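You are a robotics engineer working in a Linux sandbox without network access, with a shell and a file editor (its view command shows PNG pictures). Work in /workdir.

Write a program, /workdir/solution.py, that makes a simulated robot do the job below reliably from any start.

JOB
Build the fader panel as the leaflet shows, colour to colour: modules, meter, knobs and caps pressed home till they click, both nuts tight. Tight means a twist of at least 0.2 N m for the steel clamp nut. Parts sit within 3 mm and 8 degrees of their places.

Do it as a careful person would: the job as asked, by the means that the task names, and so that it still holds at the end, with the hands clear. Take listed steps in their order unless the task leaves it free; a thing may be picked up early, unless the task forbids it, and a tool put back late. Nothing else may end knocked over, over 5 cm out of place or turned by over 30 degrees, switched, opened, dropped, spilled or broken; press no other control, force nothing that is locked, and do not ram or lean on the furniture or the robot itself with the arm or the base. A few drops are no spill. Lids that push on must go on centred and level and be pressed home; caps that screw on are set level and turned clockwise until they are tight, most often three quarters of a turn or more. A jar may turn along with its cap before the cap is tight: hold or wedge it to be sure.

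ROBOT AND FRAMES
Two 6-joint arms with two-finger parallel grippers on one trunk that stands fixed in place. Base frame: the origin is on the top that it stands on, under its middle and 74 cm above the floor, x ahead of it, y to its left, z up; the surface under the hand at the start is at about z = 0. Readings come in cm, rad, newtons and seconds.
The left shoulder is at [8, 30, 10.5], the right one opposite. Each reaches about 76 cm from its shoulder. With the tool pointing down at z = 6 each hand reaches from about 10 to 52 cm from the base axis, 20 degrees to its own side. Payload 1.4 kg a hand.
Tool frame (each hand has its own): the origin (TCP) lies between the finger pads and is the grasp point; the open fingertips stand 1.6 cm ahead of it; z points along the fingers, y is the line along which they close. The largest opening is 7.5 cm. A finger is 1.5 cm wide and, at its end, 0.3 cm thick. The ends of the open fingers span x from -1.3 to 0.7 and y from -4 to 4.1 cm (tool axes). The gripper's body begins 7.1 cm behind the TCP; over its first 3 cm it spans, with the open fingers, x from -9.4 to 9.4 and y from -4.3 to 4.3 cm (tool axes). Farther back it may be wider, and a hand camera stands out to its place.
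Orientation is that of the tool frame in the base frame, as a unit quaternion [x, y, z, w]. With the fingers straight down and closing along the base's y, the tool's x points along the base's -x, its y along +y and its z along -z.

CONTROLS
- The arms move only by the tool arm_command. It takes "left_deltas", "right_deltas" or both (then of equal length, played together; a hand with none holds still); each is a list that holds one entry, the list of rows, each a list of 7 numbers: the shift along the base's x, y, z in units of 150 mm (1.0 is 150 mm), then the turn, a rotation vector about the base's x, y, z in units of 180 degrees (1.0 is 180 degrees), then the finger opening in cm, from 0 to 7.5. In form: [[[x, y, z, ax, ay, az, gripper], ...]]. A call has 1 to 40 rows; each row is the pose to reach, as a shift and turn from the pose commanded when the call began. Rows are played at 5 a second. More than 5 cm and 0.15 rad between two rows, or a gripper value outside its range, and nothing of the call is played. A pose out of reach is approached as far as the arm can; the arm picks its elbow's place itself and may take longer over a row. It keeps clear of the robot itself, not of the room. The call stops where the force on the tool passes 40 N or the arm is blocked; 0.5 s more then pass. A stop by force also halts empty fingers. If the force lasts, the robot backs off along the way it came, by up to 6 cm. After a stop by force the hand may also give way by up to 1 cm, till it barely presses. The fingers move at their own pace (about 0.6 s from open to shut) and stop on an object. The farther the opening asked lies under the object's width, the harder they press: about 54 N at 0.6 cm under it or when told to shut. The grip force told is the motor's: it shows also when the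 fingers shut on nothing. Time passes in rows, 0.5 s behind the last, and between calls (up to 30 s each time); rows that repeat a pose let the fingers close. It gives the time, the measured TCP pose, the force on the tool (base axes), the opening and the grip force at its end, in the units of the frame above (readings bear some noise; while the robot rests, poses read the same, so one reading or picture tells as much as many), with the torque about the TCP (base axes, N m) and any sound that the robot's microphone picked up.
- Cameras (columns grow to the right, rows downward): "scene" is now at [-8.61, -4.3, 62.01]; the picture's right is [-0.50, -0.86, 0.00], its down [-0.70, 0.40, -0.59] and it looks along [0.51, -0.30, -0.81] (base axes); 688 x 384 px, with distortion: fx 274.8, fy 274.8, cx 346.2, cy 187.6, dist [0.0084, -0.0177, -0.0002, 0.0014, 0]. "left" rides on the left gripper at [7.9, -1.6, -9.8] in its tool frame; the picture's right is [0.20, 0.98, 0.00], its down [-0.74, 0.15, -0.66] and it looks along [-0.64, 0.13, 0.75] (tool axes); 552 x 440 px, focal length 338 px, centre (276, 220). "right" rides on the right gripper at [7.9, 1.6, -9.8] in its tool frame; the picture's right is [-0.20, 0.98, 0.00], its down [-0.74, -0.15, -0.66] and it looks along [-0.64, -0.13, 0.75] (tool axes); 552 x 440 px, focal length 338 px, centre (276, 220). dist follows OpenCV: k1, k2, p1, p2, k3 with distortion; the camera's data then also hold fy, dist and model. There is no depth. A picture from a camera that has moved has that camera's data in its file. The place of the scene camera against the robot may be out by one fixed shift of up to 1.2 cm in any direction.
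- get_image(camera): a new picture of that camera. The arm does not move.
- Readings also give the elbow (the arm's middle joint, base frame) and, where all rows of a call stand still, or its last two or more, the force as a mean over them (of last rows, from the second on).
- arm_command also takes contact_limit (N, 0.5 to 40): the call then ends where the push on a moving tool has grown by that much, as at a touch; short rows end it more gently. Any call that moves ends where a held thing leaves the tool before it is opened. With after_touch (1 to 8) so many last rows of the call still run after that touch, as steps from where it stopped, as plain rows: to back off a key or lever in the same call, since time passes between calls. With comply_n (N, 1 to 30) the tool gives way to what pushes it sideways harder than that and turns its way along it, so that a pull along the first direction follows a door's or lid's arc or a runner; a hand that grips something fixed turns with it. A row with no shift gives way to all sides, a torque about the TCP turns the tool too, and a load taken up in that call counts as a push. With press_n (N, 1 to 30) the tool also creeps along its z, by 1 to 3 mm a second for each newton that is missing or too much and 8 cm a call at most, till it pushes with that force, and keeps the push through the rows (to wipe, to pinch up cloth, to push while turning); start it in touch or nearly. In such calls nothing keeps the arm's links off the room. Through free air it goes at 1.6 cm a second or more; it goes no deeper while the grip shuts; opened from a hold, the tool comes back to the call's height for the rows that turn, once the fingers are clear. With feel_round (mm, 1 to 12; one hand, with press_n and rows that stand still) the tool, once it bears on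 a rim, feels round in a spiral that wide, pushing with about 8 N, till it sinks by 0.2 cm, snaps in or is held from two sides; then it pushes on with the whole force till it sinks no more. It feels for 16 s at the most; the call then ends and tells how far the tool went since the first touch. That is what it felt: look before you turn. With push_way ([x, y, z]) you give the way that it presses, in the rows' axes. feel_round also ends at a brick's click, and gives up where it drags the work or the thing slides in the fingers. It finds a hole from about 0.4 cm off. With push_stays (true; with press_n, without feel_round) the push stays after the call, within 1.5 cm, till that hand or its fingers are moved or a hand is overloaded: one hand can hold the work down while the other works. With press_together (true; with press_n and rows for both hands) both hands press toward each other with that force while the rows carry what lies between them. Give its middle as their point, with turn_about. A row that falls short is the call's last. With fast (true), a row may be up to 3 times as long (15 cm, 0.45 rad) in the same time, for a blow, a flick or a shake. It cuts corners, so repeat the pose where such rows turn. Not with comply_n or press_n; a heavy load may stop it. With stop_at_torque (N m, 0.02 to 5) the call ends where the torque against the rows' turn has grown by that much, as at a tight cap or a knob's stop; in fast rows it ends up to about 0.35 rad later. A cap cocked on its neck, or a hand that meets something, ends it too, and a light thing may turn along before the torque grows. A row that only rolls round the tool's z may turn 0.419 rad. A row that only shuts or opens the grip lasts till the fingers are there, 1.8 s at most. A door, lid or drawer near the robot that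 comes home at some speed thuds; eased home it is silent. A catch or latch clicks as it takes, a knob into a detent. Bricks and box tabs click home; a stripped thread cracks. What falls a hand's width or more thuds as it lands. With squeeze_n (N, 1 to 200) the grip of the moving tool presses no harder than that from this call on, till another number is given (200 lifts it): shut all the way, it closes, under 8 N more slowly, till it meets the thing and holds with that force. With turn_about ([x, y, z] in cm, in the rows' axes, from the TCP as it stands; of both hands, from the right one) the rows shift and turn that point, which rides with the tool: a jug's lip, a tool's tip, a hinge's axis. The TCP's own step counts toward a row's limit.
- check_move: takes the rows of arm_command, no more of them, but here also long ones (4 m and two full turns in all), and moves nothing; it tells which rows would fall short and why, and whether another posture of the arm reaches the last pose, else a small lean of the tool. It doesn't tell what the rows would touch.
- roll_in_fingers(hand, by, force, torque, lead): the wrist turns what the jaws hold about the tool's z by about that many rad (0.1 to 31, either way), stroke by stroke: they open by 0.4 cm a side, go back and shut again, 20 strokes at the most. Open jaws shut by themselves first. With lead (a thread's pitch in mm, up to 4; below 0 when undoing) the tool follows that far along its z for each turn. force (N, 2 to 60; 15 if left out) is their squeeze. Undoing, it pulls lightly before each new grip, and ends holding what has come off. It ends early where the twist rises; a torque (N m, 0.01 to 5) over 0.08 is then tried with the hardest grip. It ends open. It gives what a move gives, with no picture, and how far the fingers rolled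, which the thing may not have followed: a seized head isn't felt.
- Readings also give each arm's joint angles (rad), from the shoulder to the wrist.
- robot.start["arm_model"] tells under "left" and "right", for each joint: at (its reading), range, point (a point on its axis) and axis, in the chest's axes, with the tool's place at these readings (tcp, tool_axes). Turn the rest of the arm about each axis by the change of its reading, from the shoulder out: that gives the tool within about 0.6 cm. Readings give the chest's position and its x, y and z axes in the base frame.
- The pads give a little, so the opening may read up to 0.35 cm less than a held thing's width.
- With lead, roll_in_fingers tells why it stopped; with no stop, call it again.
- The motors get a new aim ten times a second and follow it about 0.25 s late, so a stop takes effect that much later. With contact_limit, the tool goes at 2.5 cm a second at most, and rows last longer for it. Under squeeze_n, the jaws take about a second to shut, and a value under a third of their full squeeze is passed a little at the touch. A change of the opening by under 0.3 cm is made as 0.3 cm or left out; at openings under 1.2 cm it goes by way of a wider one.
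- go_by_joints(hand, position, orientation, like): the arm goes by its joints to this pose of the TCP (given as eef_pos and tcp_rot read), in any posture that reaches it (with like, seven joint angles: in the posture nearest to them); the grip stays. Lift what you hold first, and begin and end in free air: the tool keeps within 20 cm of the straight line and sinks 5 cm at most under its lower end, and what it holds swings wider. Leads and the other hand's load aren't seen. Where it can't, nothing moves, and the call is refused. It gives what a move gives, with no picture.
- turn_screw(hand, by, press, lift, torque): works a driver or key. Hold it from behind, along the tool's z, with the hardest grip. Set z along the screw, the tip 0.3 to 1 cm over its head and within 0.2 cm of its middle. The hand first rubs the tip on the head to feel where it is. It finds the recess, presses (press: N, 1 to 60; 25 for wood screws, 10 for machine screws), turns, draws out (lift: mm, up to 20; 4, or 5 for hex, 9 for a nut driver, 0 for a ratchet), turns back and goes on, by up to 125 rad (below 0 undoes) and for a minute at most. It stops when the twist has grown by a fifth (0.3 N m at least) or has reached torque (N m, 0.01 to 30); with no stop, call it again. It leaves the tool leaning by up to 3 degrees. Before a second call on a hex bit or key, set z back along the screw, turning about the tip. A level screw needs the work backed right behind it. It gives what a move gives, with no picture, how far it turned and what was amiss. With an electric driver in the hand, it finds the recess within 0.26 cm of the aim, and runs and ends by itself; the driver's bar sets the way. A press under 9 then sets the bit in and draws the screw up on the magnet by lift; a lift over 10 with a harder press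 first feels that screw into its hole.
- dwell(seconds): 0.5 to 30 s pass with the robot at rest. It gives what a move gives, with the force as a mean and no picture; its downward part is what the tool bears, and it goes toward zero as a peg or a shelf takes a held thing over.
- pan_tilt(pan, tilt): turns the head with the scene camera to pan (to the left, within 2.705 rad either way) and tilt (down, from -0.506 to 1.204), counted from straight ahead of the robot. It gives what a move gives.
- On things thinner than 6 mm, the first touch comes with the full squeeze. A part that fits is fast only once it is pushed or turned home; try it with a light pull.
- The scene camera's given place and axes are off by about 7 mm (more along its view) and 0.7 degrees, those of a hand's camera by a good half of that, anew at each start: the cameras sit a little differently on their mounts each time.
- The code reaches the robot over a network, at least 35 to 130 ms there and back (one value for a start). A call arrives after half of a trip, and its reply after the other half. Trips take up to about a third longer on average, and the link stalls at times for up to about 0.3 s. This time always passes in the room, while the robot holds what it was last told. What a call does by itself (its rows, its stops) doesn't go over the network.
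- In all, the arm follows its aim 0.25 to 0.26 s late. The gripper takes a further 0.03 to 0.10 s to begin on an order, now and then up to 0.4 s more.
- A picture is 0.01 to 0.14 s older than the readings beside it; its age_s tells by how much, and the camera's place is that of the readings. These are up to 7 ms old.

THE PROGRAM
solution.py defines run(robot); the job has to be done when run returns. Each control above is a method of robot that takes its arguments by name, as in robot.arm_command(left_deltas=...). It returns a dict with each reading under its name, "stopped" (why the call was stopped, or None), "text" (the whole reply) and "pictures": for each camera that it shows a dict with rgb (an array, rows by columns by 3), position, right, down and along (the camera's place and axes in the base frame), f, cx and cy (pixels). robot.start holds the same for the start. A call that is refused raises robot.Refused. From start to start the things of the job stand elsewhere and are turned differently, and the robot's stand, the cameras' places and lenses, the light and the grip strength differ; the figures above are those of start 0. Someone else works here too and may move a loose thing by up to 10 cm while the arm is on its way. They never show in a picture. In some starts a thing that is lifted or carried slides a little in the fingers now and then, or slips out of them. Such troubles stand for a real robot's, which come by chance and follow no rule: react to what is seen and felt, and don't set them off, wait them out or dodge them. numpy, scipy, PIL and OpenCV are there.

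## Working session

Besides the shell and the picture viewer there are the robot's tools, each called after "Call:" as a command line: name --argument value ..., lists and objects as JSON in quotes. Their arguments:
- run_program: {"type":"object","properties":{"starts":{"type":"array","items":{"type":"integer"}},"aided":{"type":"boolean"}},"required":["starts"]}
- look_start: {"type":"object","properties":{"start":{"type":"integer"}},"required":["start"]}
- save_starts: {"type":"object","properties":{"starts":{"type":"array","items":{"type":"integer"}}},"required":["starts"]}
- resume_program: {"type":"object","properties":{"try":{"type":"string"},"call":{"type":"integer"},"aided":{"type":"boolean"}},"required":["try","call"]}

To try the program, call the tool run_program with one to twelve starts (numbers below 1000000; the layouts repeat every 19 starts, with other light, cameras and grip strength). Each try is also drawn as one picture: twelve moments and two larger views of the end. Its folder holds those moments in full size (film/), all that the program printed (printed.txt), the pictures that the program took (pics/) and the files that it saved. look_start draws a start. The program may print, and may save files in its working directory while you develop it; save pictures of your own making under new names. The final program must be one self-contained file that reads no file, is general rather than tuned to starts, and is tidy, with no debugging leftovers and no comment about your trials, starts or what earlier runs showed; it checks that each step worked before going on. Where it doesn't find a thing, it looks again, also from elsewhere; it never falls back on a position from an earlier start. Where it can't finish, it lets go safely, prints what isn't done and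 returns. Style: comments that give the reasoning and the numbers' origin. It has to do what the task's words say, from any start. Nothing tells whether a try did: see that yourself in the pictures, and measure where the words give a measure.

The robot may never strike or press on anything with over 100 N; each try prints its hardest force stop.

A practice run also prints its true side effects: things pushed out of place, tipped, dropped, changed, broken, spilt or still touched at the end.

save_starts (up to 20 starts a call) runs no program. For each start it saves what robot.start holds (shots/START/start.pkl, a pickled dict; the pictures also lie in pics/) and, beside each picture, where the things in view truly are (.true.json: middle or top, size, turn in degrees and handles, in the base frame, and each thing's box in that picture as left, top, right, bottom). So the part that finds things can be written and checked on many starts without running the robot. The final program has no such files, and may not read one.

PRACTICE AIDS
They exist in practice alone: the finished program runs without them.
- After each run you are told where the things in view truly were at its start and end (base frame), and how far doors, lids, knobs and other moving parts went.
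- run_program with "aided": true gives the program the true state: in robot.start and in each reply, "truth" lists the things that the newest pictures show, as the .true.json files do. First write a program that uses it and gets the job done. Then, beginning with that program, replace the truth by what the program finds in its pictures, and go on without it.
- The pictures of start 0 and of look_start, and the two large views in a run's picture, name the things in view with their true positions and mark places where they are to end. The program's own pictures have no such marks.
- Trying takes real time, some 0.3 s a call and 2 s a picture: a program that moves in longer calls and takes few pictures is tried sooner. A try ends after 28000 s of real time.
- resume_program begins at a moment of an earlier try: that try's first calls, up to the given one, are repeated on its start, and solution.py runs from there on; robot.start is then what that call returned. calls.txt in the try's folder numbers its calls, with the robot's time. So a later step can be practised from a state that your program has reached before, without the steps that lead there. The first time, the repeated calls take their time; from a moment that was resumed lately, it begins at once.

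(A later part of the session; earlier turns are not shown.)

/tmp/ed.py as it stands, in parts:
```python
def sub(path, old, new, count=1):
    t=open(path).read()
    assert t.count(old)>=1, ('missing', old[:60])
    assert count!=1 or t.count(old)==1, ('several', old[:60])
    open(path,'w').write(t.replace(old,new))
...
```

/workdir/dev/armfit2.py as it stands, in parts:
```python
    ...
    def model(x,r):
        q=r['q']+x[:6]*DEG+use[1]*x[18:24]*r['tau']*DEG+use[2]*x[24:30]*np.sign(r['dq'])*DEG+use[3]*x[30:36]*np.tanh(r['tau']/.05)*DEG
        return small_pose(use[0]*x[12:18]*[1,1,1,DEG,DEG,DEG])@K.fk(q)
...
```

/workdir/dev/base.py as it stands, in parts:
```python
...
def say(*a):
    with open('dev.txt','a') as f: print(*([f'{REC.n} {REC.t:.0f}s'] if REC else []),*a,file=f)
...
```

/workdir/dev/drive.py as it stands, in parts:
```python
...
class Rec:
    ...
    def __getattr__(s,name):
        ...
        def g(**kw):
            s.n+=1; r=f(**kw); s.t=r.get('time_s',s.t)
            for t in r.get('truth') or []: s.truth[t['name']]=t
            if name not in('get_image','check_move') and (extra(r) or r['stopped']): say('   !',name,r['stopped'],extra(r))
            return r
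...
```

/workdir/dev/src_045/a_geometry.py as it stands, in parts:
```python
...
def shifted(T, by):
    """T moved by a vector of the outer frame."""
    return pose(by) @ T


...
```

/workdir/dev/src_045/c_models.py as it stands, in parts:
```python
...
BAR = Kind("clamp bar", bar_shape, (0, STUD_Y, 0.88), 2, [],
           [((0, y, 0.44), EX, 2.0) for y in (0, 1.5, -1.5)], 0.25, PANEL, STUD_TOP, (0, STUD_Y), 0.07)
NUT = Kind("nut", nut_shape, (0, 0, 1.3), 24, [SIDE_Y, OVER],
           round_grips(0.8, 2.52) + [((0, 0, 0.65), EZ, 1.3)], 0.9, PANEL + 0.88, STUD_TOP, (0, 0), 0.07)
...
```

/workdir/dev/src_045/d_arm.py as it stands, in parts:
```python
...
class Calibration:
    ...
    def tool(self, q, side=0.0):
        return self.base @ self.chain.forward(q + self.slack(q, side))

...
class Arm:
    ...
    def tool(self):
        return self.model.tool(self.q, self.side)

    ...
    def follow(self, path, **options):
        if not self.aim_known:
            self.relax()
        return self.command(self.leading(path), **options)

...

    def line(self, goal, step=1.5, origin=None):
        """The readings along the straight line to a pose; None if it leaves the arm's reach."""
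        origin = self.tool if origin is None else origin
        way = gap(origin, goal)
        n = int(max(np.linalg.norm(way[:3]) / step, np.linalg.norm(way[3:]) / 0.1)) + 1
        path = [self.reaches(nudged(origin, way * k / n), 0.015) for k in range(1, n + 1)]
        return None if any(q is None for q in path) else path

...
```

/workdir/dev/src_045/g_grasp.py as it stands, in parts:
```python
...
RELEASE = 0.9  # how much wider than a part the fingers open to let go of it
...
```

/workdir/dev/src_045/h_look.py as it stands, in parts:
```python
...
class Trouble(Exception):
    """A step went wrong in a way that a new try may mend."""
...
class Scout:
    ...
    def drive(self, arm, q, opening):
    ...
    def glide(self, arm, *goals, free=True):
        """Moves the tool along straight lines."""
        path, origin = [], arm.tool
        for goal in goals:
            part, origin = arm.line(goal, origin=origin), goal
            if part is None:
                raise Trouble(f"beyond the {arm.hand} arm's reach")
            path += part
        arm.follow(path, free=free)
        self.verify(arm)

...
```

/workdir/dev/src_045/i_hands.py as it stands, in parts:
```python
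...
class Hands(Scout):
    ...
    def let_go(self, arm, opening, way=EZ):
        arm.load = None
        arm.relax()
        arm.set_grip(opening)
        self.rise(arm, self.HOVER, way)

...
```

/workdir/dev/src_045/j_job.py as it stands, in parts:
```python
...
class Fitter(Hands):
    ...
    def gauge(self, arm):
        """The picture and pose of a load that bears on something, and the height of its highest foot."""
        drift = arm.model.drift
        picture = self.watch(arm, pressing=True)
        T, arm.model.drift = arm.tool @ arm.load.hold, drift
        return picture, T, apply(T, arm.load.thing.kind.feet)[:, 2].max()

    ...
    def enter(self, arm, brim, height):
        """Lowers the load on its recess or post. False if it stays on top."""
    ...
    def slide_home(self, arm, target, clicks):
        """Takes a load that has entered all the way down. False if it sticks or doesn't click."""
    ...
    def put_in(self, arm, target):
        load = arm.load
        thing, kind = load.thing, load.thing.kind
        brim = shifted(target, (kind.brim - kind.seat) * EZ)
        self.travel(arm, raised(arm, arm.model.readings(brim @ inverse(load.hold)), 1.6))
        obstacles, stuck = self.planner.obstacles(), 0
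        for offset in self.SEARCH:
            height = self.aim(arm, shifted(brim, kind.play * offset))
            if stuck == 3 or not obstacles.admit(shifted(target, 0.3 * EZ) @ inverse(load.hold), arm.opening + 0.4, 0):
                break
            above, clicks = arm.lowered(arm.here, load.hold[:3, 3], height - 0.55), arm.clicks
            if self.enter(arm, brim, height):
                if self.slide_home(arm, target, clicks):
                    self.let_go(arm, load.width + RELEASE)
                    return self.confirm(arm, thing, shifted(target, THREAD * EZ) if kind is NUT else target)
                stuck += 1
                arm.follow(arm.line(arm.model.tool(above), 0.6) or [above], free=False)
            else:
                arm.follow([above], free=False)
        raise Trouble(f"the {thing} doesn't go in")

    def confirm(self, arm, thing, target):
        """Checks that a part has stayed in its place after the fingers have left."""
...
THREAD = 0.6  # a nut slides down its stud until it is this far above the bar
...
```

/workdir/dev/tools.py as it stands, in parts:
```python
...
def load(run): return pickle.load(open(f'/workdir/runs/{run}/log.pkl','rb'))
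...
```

```bash
cd /workdir; show(){ awk -v a=$2 -v b=$3 '$1+0>=a && $1+0<=b' runs/045_start$1/dev.txt | grep -v -E "   look|  turn" | cut -c1-${4:-200}; }; echo == 51; show 51 345 400;  show 51 590 720; echo == 52; show 52 975 1100
```

```text
== 51
345 414s  ## slid clamp bar [-0.04 -0.06  0.06] 0.12 [-0.39  0.09  0.05] [ 0.2 -1.2  3. ]
350 418s  confirm clamp bar 0.83 43 [-0.03 -0.   -0.08] [ 0.36 -0.31 -0.03]
350 418s ===== None nut cpu 31
350 418s  plan nut [ 41.75 -51.4    1.65] 0 0.21 True ('right', True, 0.0, 0, 4.12)
353 425s  plan nut [ 41.78 -51.15   1.68] 0 0.24 True ('right', True, 0.0, 0, 4.12)
356 428s  at pick [ 0.02  0.03 -0.06] [-0.32 -0.41  1.26]
357 429s  gripped 2.46 2.52
361 434s    ! arm_command stopped in row 5 (right hand): the held thing left the tool; the commanded pose is now the measured one []
361 434s TROUBLE the nut has left the fingers
361 434s  plan nut [47.83 20.52  1.65] 1 0.24 True ('left', True, 0.8, 6, 4.12)
368 447s  plan nut [47.87 20.48  1.74] 7 0.26 False ('left', True, 0.7, 2, 4.12)
371 457s  plan nut [47.83 20.62  1.74] 7 0.28 True ('left', True, 0.7, 12, 4.12)
375 464s  plan nut [47.79 20.71  1.74] 7 0.29 True ('left', True, 0.7, 12, 4.12)
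381 470s  at pick [ 0.07 -0.08  0.1 ] [0.5 0.4 0.6]
382 471s  gripped 2.32 2.52
388 480s   aim 1.0 0.55 [-0.06  0.03] [ 1.17  1.54 -0.04]
390 481s  ## dip nut [-0.12  0.01  0.14] 0.14 [ 1.07  1.27 -0.03] [-3.8  4.8  1.9] 0.0
392 482s  ## firm nut [-0.07  0.02  0.11] 0.11 [ 0.18  0.28 -0.14] [ 0.2 -3.1 17.3]
394 484s   aim 0.9 0.47 [-0.06  0.02] [ 1.49  0.74 -0.04]
396 485s  ## dip nut [-0.08  0.13 -0.02] -0.02 [ 1.83  1.35 -0.06] [-4.1  4.7  2.1] 0.1
398 486s   aim 2.1 -0.02 [-0.09  0.12] [1.72 1.2  0.02]
593 790s  at pick [ 0.16 -0.05  0.01] [ 4.8 -2.1  3.9]
594 791s  gripped 2.46 2.52
600 799s   aim 0.9 1.6 [-0.04  0.01] [-0.39  3.33  0.03]
603 801s   aim 1.8 0.81 [0.12 0.  ] [-0.17  2.97  0.55]
608 804s   aim 0.9 0.73 [-0.06  0.02] [-0.41  3.42 -0.08]
610 806s  ## dip nut [-0.14 -0.02 -0.37] -0.37 [-0.45  3.1   0.18] [-3.9 -1.2  1.7] 0.0
613 807s  ## slid nut [-0.13  0.01  0.58] 0.58 [ 0.18 -2.07  0.03] [-0.9  1.3  7.8]
615 808s   aim 1.7 0.42 [0.11 0.04] [0.04 2.23 0.02]
620 812s   aim 3.8 0.48 [-0.26 -0.03] [-0.19  2.76 -0.01]
625 815s   aim 1.7 0.58 [0.12 0.01] [-0.22  1.75  0.24]
629 817s   aim 0.6 0.78 [-0.01  0.02] [-0.29  2.17 -0.06]
631 818s  ## dip nut [-0.07  0.02 -0.79] -0.79 [-0.76  1.55  0.12] [-2.6 -0.3 -0.2] 0.0
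634 820s  ## slid nut [-0.05  0.01 -0.2 ] -0.2 [ 0.23 -0.87  0.39] [-0.1 -0.5  0.9]
639 824s  confirm nut 0.76 72 [-0.07 -0.01 -0.8 ] [0.38 0.02 0.09]
642 831s  confirm nut 0.24 81 [-0.02 -0.01 -0.13] [ 0.12 -0.37 -0.01]
642 831s TROUBLE the nut hasn't stayed in its place
642 831s  inspect [ 38.94 -23.33   6.87]
645 836s  plan nut [ 38.9  -23.39   6.33] 179 0.47 False ('right', False, 21.4, 36, 4.12)
648 845s  plan nut [ 38.86 -23.36   6.75] 180 0.3 False ('right', False, 21.3, 36, 4.12)
651 856s  plan nut [ 38.77 -23.39   6.37] 175 0.3 True ('right', False, 20.8, 36, 4.12)
654 867s  plan nut [ 38.89 -23.4    6.28] 0 0.09 True ('right', True, 0.1, 0, 4.12)
657 871s  plan nut [ 38.92 -23.46   6.37] 175 0.33 False ('right', False, 20.6, 36, 4.12)
660 881s  plan nut [ 38.7  -23.36   6.37] 175 0.31 True ('right', False, 20.8, 36, 4.12)
663 892s  plan nut [ 38.94 -23.39   6.41] 180 0.24 False ('right', False, 21.3, 36, 4.12)
665 898s  at pick [0.05 0.07 0.02] [-0.09 -0.21  1.25]
666 899s  gripped 2.32 2.52
672 909s  lay down at [ 40.11 -38.63   2.32] 110 17.0
678 915s  plan nut [ 38.95 -40.     1.65] 0 0.23 True ('right', True, 0.1, 0, 4.12)
681 921s  plan nut [ 38.93 -40.09   1.71] 5 0.28 False ('right', True, 0.3, 6, 4.12)
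684 930s  plan nut [ 38.76 -40.2    1.61] 0 0.16 True ('right', True, 0.0, 0, 4.12)
687 935s  plan nut [ 38.87 -40.11   1.68] 0 0.1 True ('right', True, 0.0, 0, 4.12)
690 941s  at pick [ 0.05  0.03 -0.01] [-0.22 -0.48  1.49]
691 942s  gripped 2.32 2.52
694 944s    refit 0.85
697 954s  lay down at [ 40.1  -41.13   1.67] 2 0.0
703 960s  plan nut [ 39.83 -41.05   1.71] 5 0.3 False ('right', True, 0.3, 6, 4.12)
706 969s  plan nut [ 39.75 -41.17   1.71] 5 0.3 True ('right', True, 0.0, 6, 4.12)
709 973s  at pick [ 0.06 -0.05 -0.03] [0.03 0.65 1.21]
710 974s  gripped 2.44 2.52
717 983s   aim 1.4 1.5 [-0.06 -0.07] [-0.09  2.44  0.11]
== 52
979 1311s   aim 2.2 -0.8 [0.06 0.16] [ 2.42 -0.97  0.18]
985 1315s   aim 2.3 -0.82 [0.06 0.17] [ 2.5  -1.41  0.46]
991 1319s   aim 2.4 -0.85 [0.07 0.18] [ 0.42 -1.17  0.37]
997 1324s   aim 2.2 -0.81 [0.05 0.17] [ 3.17 -0.32  0.23]
1003 1328s   aim 2.3 -0.83 [0.06 0.17] [ 1.34 -0.79  0.28]
1009 1332s   aim 2.2 -0.81 [0.06 0.16] [ 2.3  -1.09  0.26]
1011 1334s  ## dip fader cap [-0.01  0.06 -0.81] -0.8 [ 0.94 -0.3   0.21] [  2.6   0.6 -10. ] 0.0
1012 1334s   press 13 [-0.3 -2.7  8.7]
1013 1335s   press 20 [-0.7 -2.7 17.1]
1014 1336s   press 27 [-0.6 -2.8 24. ]
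1015 1337s   press 33 [-0.7 -1.4 27.7]
1017 1338s  ## home fader cap right [-0.01  0.06 -0.08] -0.08 [ 0.75 -0.09  0.01] cam [ 0.03 -0.    0.1 ] 0.0
1019 1339s   aim 2.3 -0.82 [0.06 0.18] [ 2.99 -1.57  0.05]
1026 1344s   aim 2.3 -0.83 [0.06 0.17] [ 0.87 -1.46 -0.29]
1032 1349s   aim 2.1 -0.8 [0.04 0.16] [ 3.22 -0.75  0.28]
1038 1354s   aim 2.1 -0.78 [0.05 0.15] [ 1.92 -1.09  0.36]
1044 1358s   aim 2.2 -0.83 [0.05 0.17] [ 0.93 -1.62  0.38]
1050 1362s   aim 2.0 -0.78 [0.04 0.15] [ 3.18 -1.32  0.1 ]
1056 1366s   aim 2.0 -0.77 [0.03 0.16] [ 1.75 -0.67  0.02]
1062 1371s   aim 2.2 -0.79 [0.05 0.16] [ 2.56 -1.35 -0.26]
1062 1371s TROUBLE the red fader cap doesn't go in
1063 1378s    ! arm_command None ['heard: pop']
1065 1379s    wide
1065 1379s  lay down at [13.72  5.24  0.65] 1 0.2
1071 1386s  plan red fader cap [13.93  4.71  0.56] 0 0.06 True ('right', True, 0.3, 0, 3.0)
1074 1396s  plan red fader cap [13.78  4.85  0.55] 0 0.05 True ('right', True, 0.0, 0, 3.0)
1077 1400s  at pick [0.08 0.03 0.01] [-0.33  0.05  1.3 ]
1078 1401s  gripped 1.34 1.4
1084 1411s   aim 7.1 1.67 [-0.55 -0.13] [-2.86  0.51  0.11]
1088 1414s   aim 1.2 0.6 [0.07 0.06] [ 0.21 -0.03 -0.5 ]
1092 1417s   aim 0.9 0.61 [-0.03 -0.06] [-0.05 -0.24 -0.25]
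1094 1418s  ## dip fader cap [-0.03 -0.02 -0.59] -0.58 [-0.58  0.51 -0.28] [-2.3 -1.2  0. ] 0.0
1095 1419s    ! arm_command None ['heard: snap']
1095 1419s   press 13 [ 0.7  2.1 12.9]
1097 1420s  ## home fader cap right [-0.   -0.    0.01] 0.02 [-0.53  0.02 -0.01] cam [-0.01  0.01 -0.01] 0.0
```

```bash
cd /workdir; show(){ awk -v a=$2 -v b=$3 '$1+0>=a && $1+0<=b' runs/045_start$1/dev.txt | cut -c1-${4:-220}; }; show 52 935 980;  echo; show 51 386 470 | grep -v "   look"; echo; show 51 572 645; echo; grep -E "## |=====" runs/045_start55/dev.txt | cut -c1-150 | head -130 | awk '/=====/{h=$0;n=0;next} /## dip/{n++; if(n==2)print h; if(n>=2)print}'
```

```text
939 1282s    look right 0.75 606 4.7 [ 0.02  0.03 -0.17] [-0.06  0.01  0.01] load 0.77 [-0.09 -0.01  1.05] [-0.21 -2.92  0.02]
939 1282s   aim 2.2 -0.79 [0.06 0.16] [ 2.78 -1.11  0.35]
945 1286s    look right 0.77 602 3.5 [ 0.03 -0.01 -0.13] [-0.07 -0.01 -0.07] load 0.76 [-0.09 -0.01  1.06] [-0.08 -3.79 -0.08]
945 1286s   aim 2.1 -0.79 [0.05 0.16] [ 2.66 -0.77  0.08]
951 1290s    look right 0.77 602 3.2 [-0.02 -0.   -0.13] [-0.11  0.04 -0.  ] load 0.85 [-0.09 -0.01  1.06] [-0.17 -3.66  0.09]
951 1290s   aim 2.2 -0.8 [0.05 0.16] [ 2.39 -1.02 -0.58]
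957 1295s    look right 0.75 606 3.6 [ 0.01 -0.01 -0.14] [-0.08  0.06 -0.04] load 0.78 [-0.09 -0.01  1.06] [-0.18 -3.9   0.07]
957 1295s   aim 2.1 -0.8 [0.05 0.16] [ 2.78 -1.05  0.26]
959 1296s    look right 0.76 605 0.4 [-0.02 -0.04 -0.12] [-0.11  0.07 -0.1 ] load 0.86 [-0.1  -0.02  1.07] [-0.19 -3.77  0.1 ]
959 1296s  ## dip fader cap [-0.02  0.07 -0.81] -0.8 [ 1.54 -0.23  0.15] [ 2.2  2.4 -8.2] 0.0
960 1297s   press 13 [-0.1 -2.   9.8]
961 1298s   press 20 [-0.4 -2.4 16.5]
962 1298s   press 27 [ 0.3 -3.3 24.5]
963 1299s   press 33 [-0.3 -2.  28.8]
965 1300s    look right 0.77 609 0.3 [ 0.02 -0.04  0.08] [ 0.05 -0.22 -0.1 ] load 0.79 [-0.08 -0.01  1.05] [-0.16 -3.75  0.03]
965 1300s  ## home fader cap right [-0.02  0.05 -0.06] -0.05 [ 0.87  0.1  -0.19] cam [0.03 0.   0.07] 0.0
967 1302s    look right 0.75 603 4.4 [-0.02 -0.06 -0.19] [-0.22  0.16 -0.04] load 0.82 [-0.09 -0.01  1.06] [-0.2  -3.59  0.21]
967 1302s   aim 2.0 -0.79 [0.05 0.15] [ 3.34 -1.67  0.03]
973 1306s    look right 0.75 611 3.3 [ 0.    0.01 -0.12] [-0.04  0.02 -0.09] load 0.87 [-0.1  -0.02  1.09] [-0.2  -4.17  0.21]
973 1306s   aim 2.2 -0.81 [0.06 0.16] [ 2.07 -1.03  0.2 ]
979 1311s    look right 0.75 611 2.9 [ 0.04  0.05 -0.07] [ 0.05 -0.07 -0.02] load 0.84 [-0.09 -0.02  1.08] [-0.27 -4.53  0.28]
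979 1311s   aim 2.2 -0.8 [0.06 0.16] [ 2.42 -0.97  0.18]

388 480s   aim 1.0 0.55 [-0.06  0.03] [ 1.17  1.54 -0.04]
390 481s  ## dip nut [-0.12  0.01  0.14] 0.14 [ 1.07  1.27 -0.03] [-3.8  4.8  1.9] 0.0
392 482s  ## firm nut [-0.07  0.02  0.11] 0.11 [ 0.18  0.28 -0.14] [ 0.2 -3.1 17.3]
394 484s   aim 0.9 0.47 [-0.06  0.02] [ 1.49  0.74 -0.04]
396 485s  ## dip nut [-0.08  0.13 -0.02] -0.02 [ 1.83  1.35 -0.06] [-4.1  4.7  2.1] 0.1
398 486s   aim 2.1 -0.02 [-0.09  0.12] [1.72 1.2  0.02]
403 489s   aim 0.6 0.09 [0.04 0.02] [1.28 0.75 0.77]
408 493s   aim 0.3 0.52 [ 0.02 -0.01] [1.23 0.8  0.97]
410 494s  ## dip nut [ 0.1   0.02 -0.86] -0.86 [ 2.36 -0.66  1.11] [-3.9  4.  -1.8] 0.08
413 496s  ## slid nut [ 0.16 -0.    0.08] 0.08 [ 1.37 -0.96 -0.71] [-0.9  1.8  3.7]
419 501s  confirm nut 0.83 76 [-0.02 -0.03 -0.06] [-0.03 -0.12  0.06]
419 501s  ring left 14 12
419 501s ===== screw cpu 38
424 513s   nut 0.54 0.68 0.64 [-0.2  -0.18  0.49]
426 519s   turn 13 [0.02, -0.03, 0.07] [-5.5  4.3 -0.6] 2.38
429 522s     rest [ 0.  0.  0.  4. 14. 70.]
431 524s   nut 0.53 0.66 0.66 [ 0.18 -0.    0.72]
435 531s   turn 13 [-0.01, -0.05, 0.06] [-5.1  5.  -0.8] 2.36
438 535s     rest [ 0.  0.  0.  0. 12. 70.]
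440 536s   nut 0.56 0.63 0.63 [0.39 0.16 1.  ]
443 542s   turn 13 [0.03, 0.01, 0.08] [-4.6  3.7 -0.2] 2.38
446 546s     rest [ 0.  1. -3.  8. 18. 73.]
448 547s   nut 0.54 0.6 0.6 [0.24 0.09 0.92]
451 554s   turn 13 [-0.03, 0.0, 0.15] [-5.5  4.3  0.5] 2.4
455 558s   nut 0.58 0.56 0.58 [0.17 0.01 0.83]
458 565s   turn 13 [0.02, 0.08, 0.16] [-3.6  3.4  0.1] 2.4
461 569s     rest [ 0.  3. -7.  7. 12. 66.]
463 570s   nut 0.49 0.53 0.55 [0.21 0.11 0.81]
466 577s   turn 13 [0.08, 0.12, 0.12] [-4.8  4.8 -3.1] 2.46
469 581s     rest [ 0.  2. -3.  4. 12. 67.]

574 738s    look right free 0.0 0
574 738s  plan nut [ 45.62 -51.76   1.65] 180 0.26 True ('right', False, 22.8, 36, 3.2199999999999998)
577 748s    look right free 0.0 0
577 748s  plan nut [ 45.68 -51.67   1.62] 0 0.15 True ('right', True, 0.2, 0, 4.12)
580 756s    look right free 0.0 0
580 756s  plan nut [ 46.02 -51.74   1.65] 180 0.26 False ('right', False, 21.8, 36, 4.12)
583 767s    look right free 0.83 10
583 767s  plan nut [ 46.03 -51.44   1.76] 175 0.26 True ('right', False, 21.7, 36, 3.2199999999999998)
586 778s    look right free 0.0 0
586 778s  plan nut [ 45.8  -51.6    1.68] 0 0.13 True ('right', True, 0.2, 0, 4.12)
593 790s  at pick [ 0.16 -0.05  0.01] [ 4.8 -2.1  3.9]
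594 791s  gripped 2.46 2.52
597 793s    look right free 0.0 0 load 0.76 [0.07 0.02 1.04] [-0.36  0.17 -0.01]
600 799s    look right 0.71 281 1.8 [-0.04 -0.   -0.06] [-0.07  0.13  0.09] load 0.7 [0.03 0.01 1.05] [-0.39  0.9  -0.  ]
600 799s   aim 0.9 1.6 [-0.04  0.01] [-0.39  3.33  0.03]
603 801s    look right 0.72 266 1.5 [ 0.04 -0.02  0.01] [-0.04 -0.07  0.06] load 0.71 [0.02 0.01 1.07] [-0.42  0.9  -0.01]
603 801s   aim 1.8 0.81 [0.12 0.  ] [-0.17  2.97  0.55]
608 804s    look right 0.7 270 1.4 [ 0.02  0.01 -0.  ] [-0.04 -0.03  0.1 ] load 0.61 [0.02 0.02 1.07] [-0.24  1.06 -0.01]
608 804s   aim 0.9 0.73 [-0.06  0.02] [-0.41  3.42 -0.08]
610 806s    look right 0.69 260 0.9 [-0.01 -0.01  0.11] [ 0.04 -0.81  0.28] load 0.78 [ 0.   -0.01  1.11] [-0.22  0.59  0.01]
610 806s  ## dip nut [-0.14 -0.02 -0.37] -0.37 [-0.45  3.1   0.18] [-3.9 -1.2  1.7] 0.0
613 807s    look right 0.8 237 1.1 [-0.02  0.06  0.22] [-0.15 -0.82  0.15] load 0.75 [0.02 0.   1.04] [-0.29 -0.18 -0.  ]
613 807s  ## slid nut [-0.13  0.01  0.58] 0.58 [ 0.18 -2.07  0.03] [-0.9  1.3  7.8]
615 808s    look right 0.71 256 2.0 [ 0.05 -0.02 -0.01] [-0.06 -0.08  0.08] load 0.82 [0.03 0.   1.05] [-0.59 -0.03 -0.01]
615 808s   aim 1.7 0.42 [0.11 0.04] [0.04 2.23 0.02]
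620 812s    look right 0.69 270 1.2 [-0.01 -0.   -0.02] [-0.04  0.04  0.09] load 0.79 [0.03 0.   1.05] [-0.49 -0.01 -0.01]
620 812s   aim 3.8 0.48 [-0.26 -0.03] [-0.19  2.76 -0.01]
625 815s    look right 0.7 259 1.0 [ 0.01 -0.01 -0.01] [-0.04 -0.02  0.06] load 0.8 [ 0.03 -0.    1.04] [-0.27 -0.09 -0.  ]
625 815s   aim 1.7 0.58 [0.12 0.01] [-0.22  1.75  0.24]
629 817s    look right 0.72 268 2.0 [ 0.06  0.01 -0.01] [-0.04 -0.09  0.09] load 0.79 [0.04 0.   1.02] [-0.3  -0.05 -0.  ]
629 817s   aim 0.6 0.78 [-0.01  0.02] [-0.29  2.17 -0.06]
631 818s    look right 0.7 257 0.8 [0.03 0.02 0.04] [ 0.09 -0.75  0.26] load 0.79 [0.04 0.   1.02] [ 0.01 -1.33 -0.  ]
631 818s  ## dip nut [-0.07  0.02 -0.79] -0.79 [-0.76  1.55  0.12] [-2.6 -0.3 -0.2] 0.0
634 820s    look right 0.76 238 0.9 [-0.04  0.06  0.11] [ 0.14 -0.78  0.36] load 0.78 [0.05 0.01 1.01] [-0.18 -1.31 -0.01]
634 820s  ## slid nut [-0.05  0.01 -0.2 ] -0.2 [ 0.23 -0.87  0.39] [-0.1 -0.5  0.9]
639 824s    look right 0.66 296 1.9 [ 0.03  0.05 -0.03] [-0.01 -0.02  0.12]
639 824s  confirm nut 0.76 72 [-0.07 -0.01 -0.8 ] [0.38 0.02 0.09]
642 831s    look right 0.82 531 1.2 [ 0.03 -0.01  0.02] [-0.03 -0.   -0.05]
642 831s  confirm nut 0.24 81 [-0.02 -0.01 -0.13] [ 0.12 -0.37 -0.01]
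642 831s TROUBLE the nut hasn't stayed in its place
642 831s  inspect [ 38.94 -23.33   6.87]
645 836s    look right 0.82 490 1.9 [0.06 0.   0.05] [ 0.02 -0.07 -0.04]
645 836s  plan nut [ 38.9  -23.39   6.33] 179 0.47 False ('right', False, 21.4, 36, 4.12)

95 181s ===== red module cpu 16
146 223s  ## dip module [-0.08  0.02 -0.18] -0.13 [-0.34  0.31  0.14] [-0.6 -1.3  2.5] 0.0
167 235s  ## dip module [-0.06  0.02 -0.25] -0.13 [-0.67  0.76  0.17] [-0.4 -1.   2. ] 0.0
171 237s  ## dip module [-0.02 -0.03 -0.49] -0.17 [-0.79  2.29  0.1 ] [-1.8 -3.1 -0.2] 0.0
186 246s  ## dip module [ 0.04 -0.07 -0.97] -0.84 [-1.04  0.72 -0.09] [-1.7 -1.9 -2.2] 0.0
198 255s ===== yellow module cpu 19
231 288s  ## dip module [ 0.   -0.04 -0.33] -0.23 [-0.36  0.66 -0.28] [-0.2 -0.9  1.5] 0.0
235 290s  ## dip module [-0.03 -0.04 -0.32] -0.21 [-0.24  0.74 -0.23] [ 0.  -1.7  2.7] 0.0
246 297s  ## dip module [-0.13 -0.04 -0.27] -0.12 [ 0.12  1.18 -0.08] [-1.8 -1.1  3.6] 0.0
255 302s  ## dip module [ 0.15 -0.07 -0.29] -0.2 [ 0.18 -0.7   0.04] [-2.6  0.   2. ] 0.0
262 306s  ## dip module [-0.13 -0.1  -0.15] -0.08 [0.39 0.41 0.16] [-3.5 -2.2  1.8] 0.0
269 310s  ## dip module [ 0.02 -0.06 -0.99] -0.84 [-0.64  1.02 -0.12] [-2.3 -1.9 -1.4] 0.0
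281 319s ===== blue module cpu 23
324 364s  ## dip module [-0.05  0.06 -0.55] -0.52 [ 0.71  0.05 -0.06] [-2.9  4.9 -1.7] 0.0
335 373s ===== green module cpu 26
362 409s  ## dip module [-0.03 -0.05 -0.48] -0.17 [-0.81  2.22  0.04] [ 0.3 -2.1  0.1] 0.0
366 411s  ## dip module [-0.04 -0.04 -0.53] -0.15 [-0.76  2.74  0.09] [-0.7 -1.2 -0.1] 0.0
374 416s  ## dip module [-0.06 -0.06 -0.42] -0.17 [-0.05  1.92  0.16] [-0.7 -0.1  0.6] 0.0
378 418s  ## dip module [-0.06 -0.02 -0.5 ] -0.17 [ 0.01  2.55 -0.1 ] [-1.1 -1.4  0.3] 0.0
390 425s  ## dip module [-0.18 -0.1  -0.11] -0.06 [-0.65  0.22  0.44] [-2.9 -0.7  4.2] 0.0
396 428s  ## dip module [-0.19  0.01 -0.24] 0.07 [-0.7   2.17 -0.4 ] [-2.2 -2.2  3.4] 0.0
405 432s  ## dip module [ 0.01 -0.06 -0.71] -0.58 [-0.98  0.73  0.03] [-0.4  0.5 -0.1] 0.0
1035 1231s ===== red knob cpu 61
1061 1261s  ## dip knob [-0.06  0.01 -0.31] -0.31 [-0.19  0.22  0.08] [-1.6 -0.5  0.8] -0.02
```

```bash
cd /workdir; show(){ awk -v a=$2 -v b=$3 '$1+0>=a && $1+0<=b' runs/045_start$1/dev.txt | cut -c1-${4:-220}; }; show 52 880 937; echo; show 55 120 197 | grep -v "^.*rest"
```

```text
881 1225s    look right 0.68 396 0.4 [-0.12  0.02 -0.01] [0.2  0.03 0.07] load 0.75 [-0.   -0.    0.82] [-0.02 -1.02 -0.  ]
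881 1225s  ## home knob right [-0.02 -0.02  0.06] 0.06 [-0.07  0.18  1.13] cam [-0.03  0.04 -0.04] -0.0
886 1230s    look right 0.75 480 2.4 [-0.05  0.02 -0.08] [ 0.04  0.17 -0.05]
886 1230s  confirm green knob 0.8 54 [-0.02 -0.02  0.06] [-0.57 -0.24 -0.05]
886 1230s ===== red fader cap cpu 87
886 1230s  plan red fader cap [6.59 9.63 0.63] 0 0.09 True ('right', True, 1.0, 0, 3.5)
889 1237s    look right 0.63 151 0.5 [-0.01  0.   -0.01] [ 0.    0.01 -0.02]
889 1237s  plan red fader cap [6.6  9.72 0.59] 0 0.03 True ('right', True, 0.4, 0, 4.0)
891 1240s  at pick [-0.03 -0.12 -0.02] [-0.17  0.06  1.1 ]
892 1241s  gripped 2.35 2.4
894 1242s    look right 0.73 73 1.9 [ 0.03 -0.04  0.05] [-0.03 -0.06 -0.05] load 0.64 [-0.11 -0.02  1.05] [-0.12  0.64  0.19]
898 1253s    look right 0.78 675 1.9 [-0.08 -0.01 -0.03] [-0.1  0.1  0.1] load 0.78 [-0.07 -0.01  1.02] [-0.13 -1.86  0.06]
898 1253s   aim 4.0 1.53 [-0.28 -0.14] [-0.03  2.08  0.33]
903 1257s    look right 0.77 654 2.1 [-0.09 -0.01 -0.04] [-0.1   0.09  0.05] load 0.78 [-0.04 -0.01  0.99] [-0.02 -1.48 -0.  ]
903 1257s   aim 0.7 0.68 [-0.01 -0.05] [-0.33  1.1  -0.41]
905 1258s    look right 0.76 622 0.3 [-0.05  0.02  0.03] [-0.07 -0.23 -0.04] load 0.78 [-0.02 -0.    0.96] [-0.11 -1.55  0.09]
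905 1258s  ## dip fader cap [-0.04 -0.09 -0.07] -0.05 [-0.61  1.21 -0.61] [-2.  -2.1  3.2] 0.0
907 1259s    look right 0.76 605 0.6 [ 0.01 -0.05 -0.18] [-0.04 -0.38 -0.03] load 0.74 [-0.04 -0.    0.97] [-0.18 -1.81  0.12]
907 1259s  ## firm fader cap [-0.06  0.07 -0.44] -0.43 [ 0.22  1.2  -0.64] [ 1.9  2.1 10.8]
908 1260s   press 13 [ 2.6  2.2 15.8]
909 1261s   press 20 [ 1.5  0.2 22.3]
910 1262s   press 27 [ 1.1 -1.7 28.9]
911 1262s   press 33 [ 1.5  0.4 33.1]
913 1263s    look right 0.75 608 0.3 [-0.   -0.05  0.03] [-0.09 -0.18 -0.13] load 0.79 [-0.03 -0.    0.95] [-0.25 -1.91  0.14]
913 1263s  ## home fader cap right [-0.03  0.04 -0.02] -0.01 [ 1.25  0.47 -0.65] cam [0.04 0.02 0.04] 0.0
915 1265s    look right 0.74 607 5.6 [-0.02  0.12 -0.17] [0.05 0.02 0.08] load 0.8 [-0.04 -0.    0.98] [-0.28 -1.66  0.17]
915 1265s   aim 1.9 -0.77 [0.04 0.14] [ 2.29  0.1  -0.52]
921 1269s    look right 0.76 607 5.3 [-0.06  0.04 -0.2 ] [-0.08  0.11  0.12] load 0.79 [-0.06 -0.01  0.99] [-0.22 -1.83  0.11]
921 1269s   aim 2.1 -0.78 [0.05 0.15] [ 3.51 -0.83 -0.86]
927 1273s    look right 0.75 612 5.3 [-0.03  0.1  -0.18] [0.   0.04 0.07] load 0.79 [-0.05 -0.01  0.99] [-0.23 -1.94  0.22]
927 1273s   aim 1.7 -0.76 [0.05 0.13] [ 3.12 -1.37  0.03]
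933 1278s    look right 0.74 618 4.8 [-0.01  0.08 -0.16] [0.   0.02 0.05] load 0.8 [-0.07 -0.01  1.02] [-0.2  -2.23  0.14]
933 1278s   aim 2.0 -0.78 [0.06 0.15] [ 2.97 -1.59  0.51]

122 208s    look right 0.84 258 0.6 [ 0.01 -0.01 -0.03] [-0.04  0.02 -0.02] load 0.77 [-0.01 -0.01  0.94] [-0.09  0.69  0.29]
122 208s   aim 1.8 0.8 [-0.16 -0.02] [-0.81  0.88 -0.29]
127 211s    look right 0.83 257 1.1 [-0.01 -0.04 -0.02] [-0.07  0.06  0.04] load 0.77 [-0.14 -0.03  1.1 ] [ 0.14 -3.15 -0.41]
127 211s   aim 4.4 0.48 [ 0.35 -0.1 ] [-0.68 -3.75  0.79]
130 213s    look right 0.88 254 1.7 [ 0.   -0.07  0.04] [-0.06  0.   -0.03] load 0.75 [-0.08 -0.02  1.02] [0.05 0.56 0.3 ]
130 213s   aim 3.0 0.56 [-0.25 -0.02] [ 0.39  3.   -0.55]
135 216s    look right 0.84 254 1.8 [0.07 0.02 0.03] [ 0.04 -0.16 -0.01] load 0.78 [-0.13 -0.04  1.11] [ 0.2  -2.55 -0.19]
135 216s   aim 3.7 0.46 [0.35 0.06] [-0.09 -3.62  0.4 ]
140 219s    look right 0.89 257 1.0 [ 0.03 -0.04 -0.02] [-0.03  0.01 -0.04] load 0.77 [-0.08 -0.02  1.02] [0.05 0.58 0.3 ]
140 219s   aim 2.9 0.73 [-0.26  0.02] [ 0.5   3.08 -0.56]
144 222s    look right 0.86 255 0.5 [-0.   -0.01 -0.02] [-0.05  0.01 -0.  ] load 0.72 [-0.08 -0.02  1.02] [0.09 0.61 0.28]
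144 222s   aim 0.6 0.65 [-0.05  0.02] [-0.23  0.47  0.1 ]
146 223s    look right 0.82 239 0.2 [-0.02 -0.08  0.02] [-0.06 -0.04 -0.03] load 0.76 [-0.08 -0.02  1.02] [0.01 0.29 0.29]
146 223s  ## dip module [-0.08  0.02 -0.18] -0.13 [-0.34  0.31  0.14] [-0.6 -1.3  2.5] 0.0
148 224s    look right 0.83 252 1.1 [ 0.03 -0.04 -0.03] [-0.03  0.01 -0.04] load 0.72 [-0.08 -0.02  1.02] [0.05 0.45 0.31]
148 224s   aim 1.2 0.41 [-0.11  0.01] [-0.14  0.29  0.09]
151 225s    look right 0.84 255 1.8 [ 0.05 -0.07  0.  ] [-0.08 -0.04 -0.04] load 0.8 [-0.12 -0.04  1.08] [ 0.24 -2.62 -0.18]
151 225s   aim 3.2 0.57 [ 0.27 -0.1 ] [-0.5  -3.23  0.2 ]
155 228s    look right 0.88 254 1.2 [ 0.01 -0.05  0.01] [-0.07 -0.   -0.04] load 0.76 [-0.08 -0.02  1.02] [0.05 0.39 0.29]
155 228s   aim 3.0 0.67 [-0.27  0.03] [ 0.14  2.44 -0.56]
160 231s    look right 0.85 255 1.4 [ 0.01  0.03 -0.05] [-0.01  0.01  0.04] load 0.72 [-0.09 -0.02  1.02] [0.01 0.38 0.28]
160 231s   aim 1.6 0.59 [-0.12 -0.1 ] [-0.84  0.48  0.06]
165 234s    look right 0.85 253 1.0 [-0.01 -0.04 -0.03] [-0.07  0.05 -0.  ] load 0.71 [-0.09 -0.03  1.02] [-0.03  0.37  0.29]
165 234s   aim 0.6 0.5 [0.03 0.04] [-0.4   0.02  0.1 ]
167 235s    look right 0.83 239 0.2 [-0.02 -0.02  0.04] [ 0.07 -0.06  0.03] load 0.78 [-0.03 -0.02  0.96] [-0.08  0.9   0.24]
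167 235s  ## dip module [-0.06  0.02 -0.25] -0.13 [-0.67  0.76  0.17] [-0.4 -1.   2. ] 0.0
169 236s    look right 0.85 253 1.5 [ 0.06 -0.02  0.04] [ 0.03 -0.11 -0.02] load 0.73 [-0.09 -0.03  1.02] [-0.01  0.85  0.24]
169 236s   aim 0.5 0.43 [0.01 0.02] [-0.41  0.5   0.14]
171 237s    look right 0.82 236 0.4 [ 0.08 -0.08  0.05] [ 0.09 -0.13 -0.14] load 0.79 [-0.09 -0.03  1.01] [-0.1   2.12  0.15]
171 237s  ## dip module [-0.02 -0.03 -0.49] -0.17 [-0.79  2.29  0.1 ] [-1.8 -3.1 -0.2] 0.0
173 238s    look right 0.85 250 2.2 [ 0.05 -0.08 -0.07] [-0.08  0.04 -0.1 ] load 0.74 [-0.09 -0.03  1.01] [-0.08  2.22  0.18]
173 238s   aim 1.3 0.44 [-0.11  0.02] [-0.28  1.83  0.12]
176 240s    look right 0.83 252 2.2 [ 0.09 -0.08 -0.02] [-0.03 -0.03 -0.15] load 0.78 [-0.17 -0.05  1.12] [ 0.19 -1.82 -0.51]
176 240s   aim 5.4 0.29 [ 0.48 -0.07] [ 0.01 -3.57  0.66]
180 242s    look right 0.86 256 1.1 [-0.04  0.02  0.02] [0.02 0.03 0.07] load 0.79 [-0.08 -0.03  1.01] [-0.07  2.23  0.19]
180 242s   aim 5.0 0.67 [-0.47  0.11] [ 0.16  4.01 -0.45]
184 245s    look right 0.84 254 1.8 [-0.01  0.07 -0.02] [ 0.08 -0.03  0.03] load 0.75 [-0.07 -0.02  0.99] [ 0.25  0.87 -0.11]
184 245s   aim 1.2 0.7 [0.1  0.03] [-0.31 -1.12  0.14]
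186 246s    look right 0.85 222 0.3 [-0.06  0.05  0.01] [-0.   -0.1   0.16] load 0.82 [-0.09 -0.03  1.02] [-0.13  1.65  0.17]
186 246s  ## dip module [ 0.04 -0.07 -0.97] -0.84 [-1.04  0.72 -0.09] [-1.7 -1.9 -2.2] 0.0
189 248s    look right 0.77 240 0.4 [-0.1   0.02 -0.  ] [0.05 0.19 0.13] load 0.83 [-0.09 -0.03  1.02] [-0.19  1.81  0.21]
189 248s  ## slid module [0.06 0.01 0.02] 0.02 [-0.04  0.04  0.25] [2.1 1.5 7.3]
190 249s   press 13 [ 0.2  0.6 14.3]
191 250s    ! arm_command None ['heard: snap']
191 250s   press 20 [-1.7  0.4 21.9]
193 251s    look right 0.79 240 0.3 [-0.05  0.05  0.01] [0.03 0.14 0.17] load 0.83 [-0.09 -0.03  1.01] [-0.31  1.84  0.12]
193 251s  ## home module right [ 0.09 -0.03 -0.09] -0.07 [ 0.03 -0.13  0.25] cam [-0.01 -0.    0.13] 0.0
```

```bash
cd /workdir; python - <<'E'
import sys; sys.path.insert(0,'dev')
from ed import sub
sub('src/h_look.py','''        """Moves the tool along straight lines."""
        path, origin = [], arm.tool
        for goal in goals:
            part, origin = arm.line(goal, origin=origin), goal''','''        """Moves the tool along straight lines, the last at 2 cm a second: it may end in a touch."""
        path, origin = [], arm.tool
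        for goal in goals:
            part, origin = arm.line(goal, 0.45 if goal is goals[-1] else 1.5, origin), goal''')
sub('src/d_arm.py','def line(self, goal, step=1.5, origin=None):','def line(self, goal, step, origin=None):')
sub('src/j_job.py','''            if self.enter(arm, brim, height):
                if self.slide_home(arm, target, clicks):
                    self.let_go(arm, load.width + RELEASE)
                    return self.confirm(arm, thing, shifted(target, THREAD * EZ) if kind is NUT else target)
                stuck += 1
                arm.follow(arm.line(arm.model.tool(above), 0.6) or [above], free=False)
            else:
                arm.follow([above], free=False)
        raise Trouble(f"the {thing} doesn't go in")
''','''            if not self.enter(arm, brim, height):
                arm.follow([above], free=False)
            elif self.slide_home(arm, target, clicks) or not self.draw_out(arm, above):
                self.let_go(arm, load.width + RELEASE)
                return self.confirm(arm, thing, shifted(target, THREAD * EZ) if kind is NUT else target)
            else:
                stuck += 1
        raise Trouble(f"the {thing} doesn't go in")

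    def draw_out(self, arm, above):
        """Takes the load back up. False if it stays at its seat against that pull: then a click went unheard."""
        kind = arm.load.thing.kind
        arm.follow(arm.line(arm.model.tool(above), 0.6) or [above], free=False)
        return kind in (BAR, NUT) or self.gauge(arm)[2] > kind.seat + 0.2
''')
sub('dev/drive.py',"""            if name not in('get_image','check_move')""","""            if name=='get_image' and 'heard' in r['text']+str(r.keys()): say('   ! picture heard',r.get('heard'))
            if name not in('get_image','check_move')""")
E
grep -n "arm.line(\|\.line(" src/[d-j]*.py
cd dev; cat t_see.py | head -40; cat v.py
```

```text
src/h_look.py:172:            part, origin = arm.line(goal, 0.45 if goal is goals[-1] else 1.5, origin), goal
src/j_job.py:75:            arm.follow(arm.line(shifted(end, -0.15 * EZ) @ inverse(load.hold), 0.6) or [arm.here], free=False)
src/j_job.py:127:        arm.follow(arm.line(arm.model.tool(above), 0.6) or [above], free=False)
"""t_see.py RUN [a b]: replays Load.see on a run's pictures"""
import sys; sys.path[:0]=['/workdir/dev','/workdir/src']
from v import *
import h_look,re
np.set_printoptions(precision=2,suppress=True,linewidth=200,legacy='1.25')
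msg=[]; h_look.say=lambda *a: msg.append(a)
for run in sys.argv[1].split(','):
  a,b=(int(v) for v in sys.argv[2:4]) if len(sys.argv)>2 else (0,99999)
  L=looks(run); load=None; t0=time.process_time(); cnt=0
  S={int(l.split()[0]):float(re.search(r'load ([\d.]+)',l)[1]) for l in open(f'/workdir/runs/{run}/dev.txt') if ' load ' in l}
  PR={int(l.split()[0]) for l in open(f'/workdir/runs/{run}/dev.txt') if ' ## ' in l}
  for n,l in L.items():
    if not l['load'] or not a<=n<=b: load=None; continue
    k,c,hold,usual=l['load']; K=KINDS[k]
    if load is None: load=Load(Thing(K,c,np.eye(4)),usual,Move(None,None,None,1,1,0),0)
    p=picture(run,n,l); msg.clear(); before=load.seen; ok=load.see(p,l['mount'],n in PR); cnt+=1
    if msg or not ok or len(sys.argv)>2 or not load.firm: print(run,n,k,ok,S[n],round(load.support,2),'old',apply(hold,load.point),'new',apply(load.hold,load.point),'was',apply(before,load.point),gap(load.gripped,load.hold)[3:]/DEG,'firm',load.firm,msg)
  print(run,cnt,'cpu',round(time.process_time()-t0,1))
"""v.py RUN n1,n2,.. [half scale cols] [o]  -> view/a.png ; crops round the TCP, turned upright; o = overlay"""
import sys,glob,json,pickle; sys.path[:0]=['/workdir/dev','/workdir/src']
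from j_job import *
from mont import mont
from tools import draw
KINDS={k.name:k for k in (MODULE,METER,BAR,NUT,KNOB,FADER,KEY)}
def looks(run):
    out={}
    with open(f'/workdir/runs/{run}/looks.pkl','rb') as f:
        while True:
            try: l=pickle.load(f); out[l['n']]=l
            except EOFError: return out
@functools.lru_cache(None)
def files(run):
    ns=[int(l.split()[0]) for l in open(f'/workdir/runs/{run}/calls.txt') if 'get_image' in l]
    fs=sorted((f for f in glob.glob(f'/workdir/runs/{run}/pics/*.png') if '/000_' not in f),key=lambda f:int(f.split('/')[-1].split('_')[0]))
    return dict(zip(ns[::-1],fs[::-1]))
def picture(run,n,l=None):
    f=files(run)[n]; d=json.load(open(f[:-4]+'.json')); d['rgb']=cv2.imread(f)[...,::-1]
    p=Picture(d,f[:-4].split('_')[-1])
    if l: p.camera=l['camera']; p.blockers=[s.moved(inverse(l['mount'])) for s in gripper_solids(l['opening'])]
    return p
if __name__=='__main__':
    run=sys.argv[1]; ns=[int(v) for v in sys.argv[2].split(',')]; h,s,cols=(int(sys.argv[3]),float(sys.argv[4]),int(sys.argv[5])) if len(sys.argv)>5 else (0,1,3)
    ov=sys.argv[-1]=='o'; L=looks(run); ims=[]
    for n in ns:
        l=L.get(n); p=picture(run,n,l); im=p.rgb[...,::-1]; im=np.clip((im/max(120,np.percentile(im,99)))**.7*255,0,255).astype(np.uint8)
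        im=cv2.resize(im,None,fx=s,fy=s,interpolation=cv2.INTER_CUBIC)
        if ov and l:
            if l['load']: draw(p,KINDS[l['load'][0]].shapes[l['load'][1]],inverse(l['mount'])@l['load'][2],im,s=s)
            for k,c,T,seated,d in l['things']:
                if not seated: draw(p,KINDS[k].shapes[c],inverse(p.camera)@T,im,s=s,col=(255,0,255))
        if h: H=int(h*s); u,v=int(276*s),int(200*s); im=im[v-H:v+H,u-H:u+H]
        ims.append(cv2.rotate(im,cv2.ROTATE_180) if p.name!='scene' else im)
    mont(ims,'/workdir/view/a.png',cols,1,ns)
```

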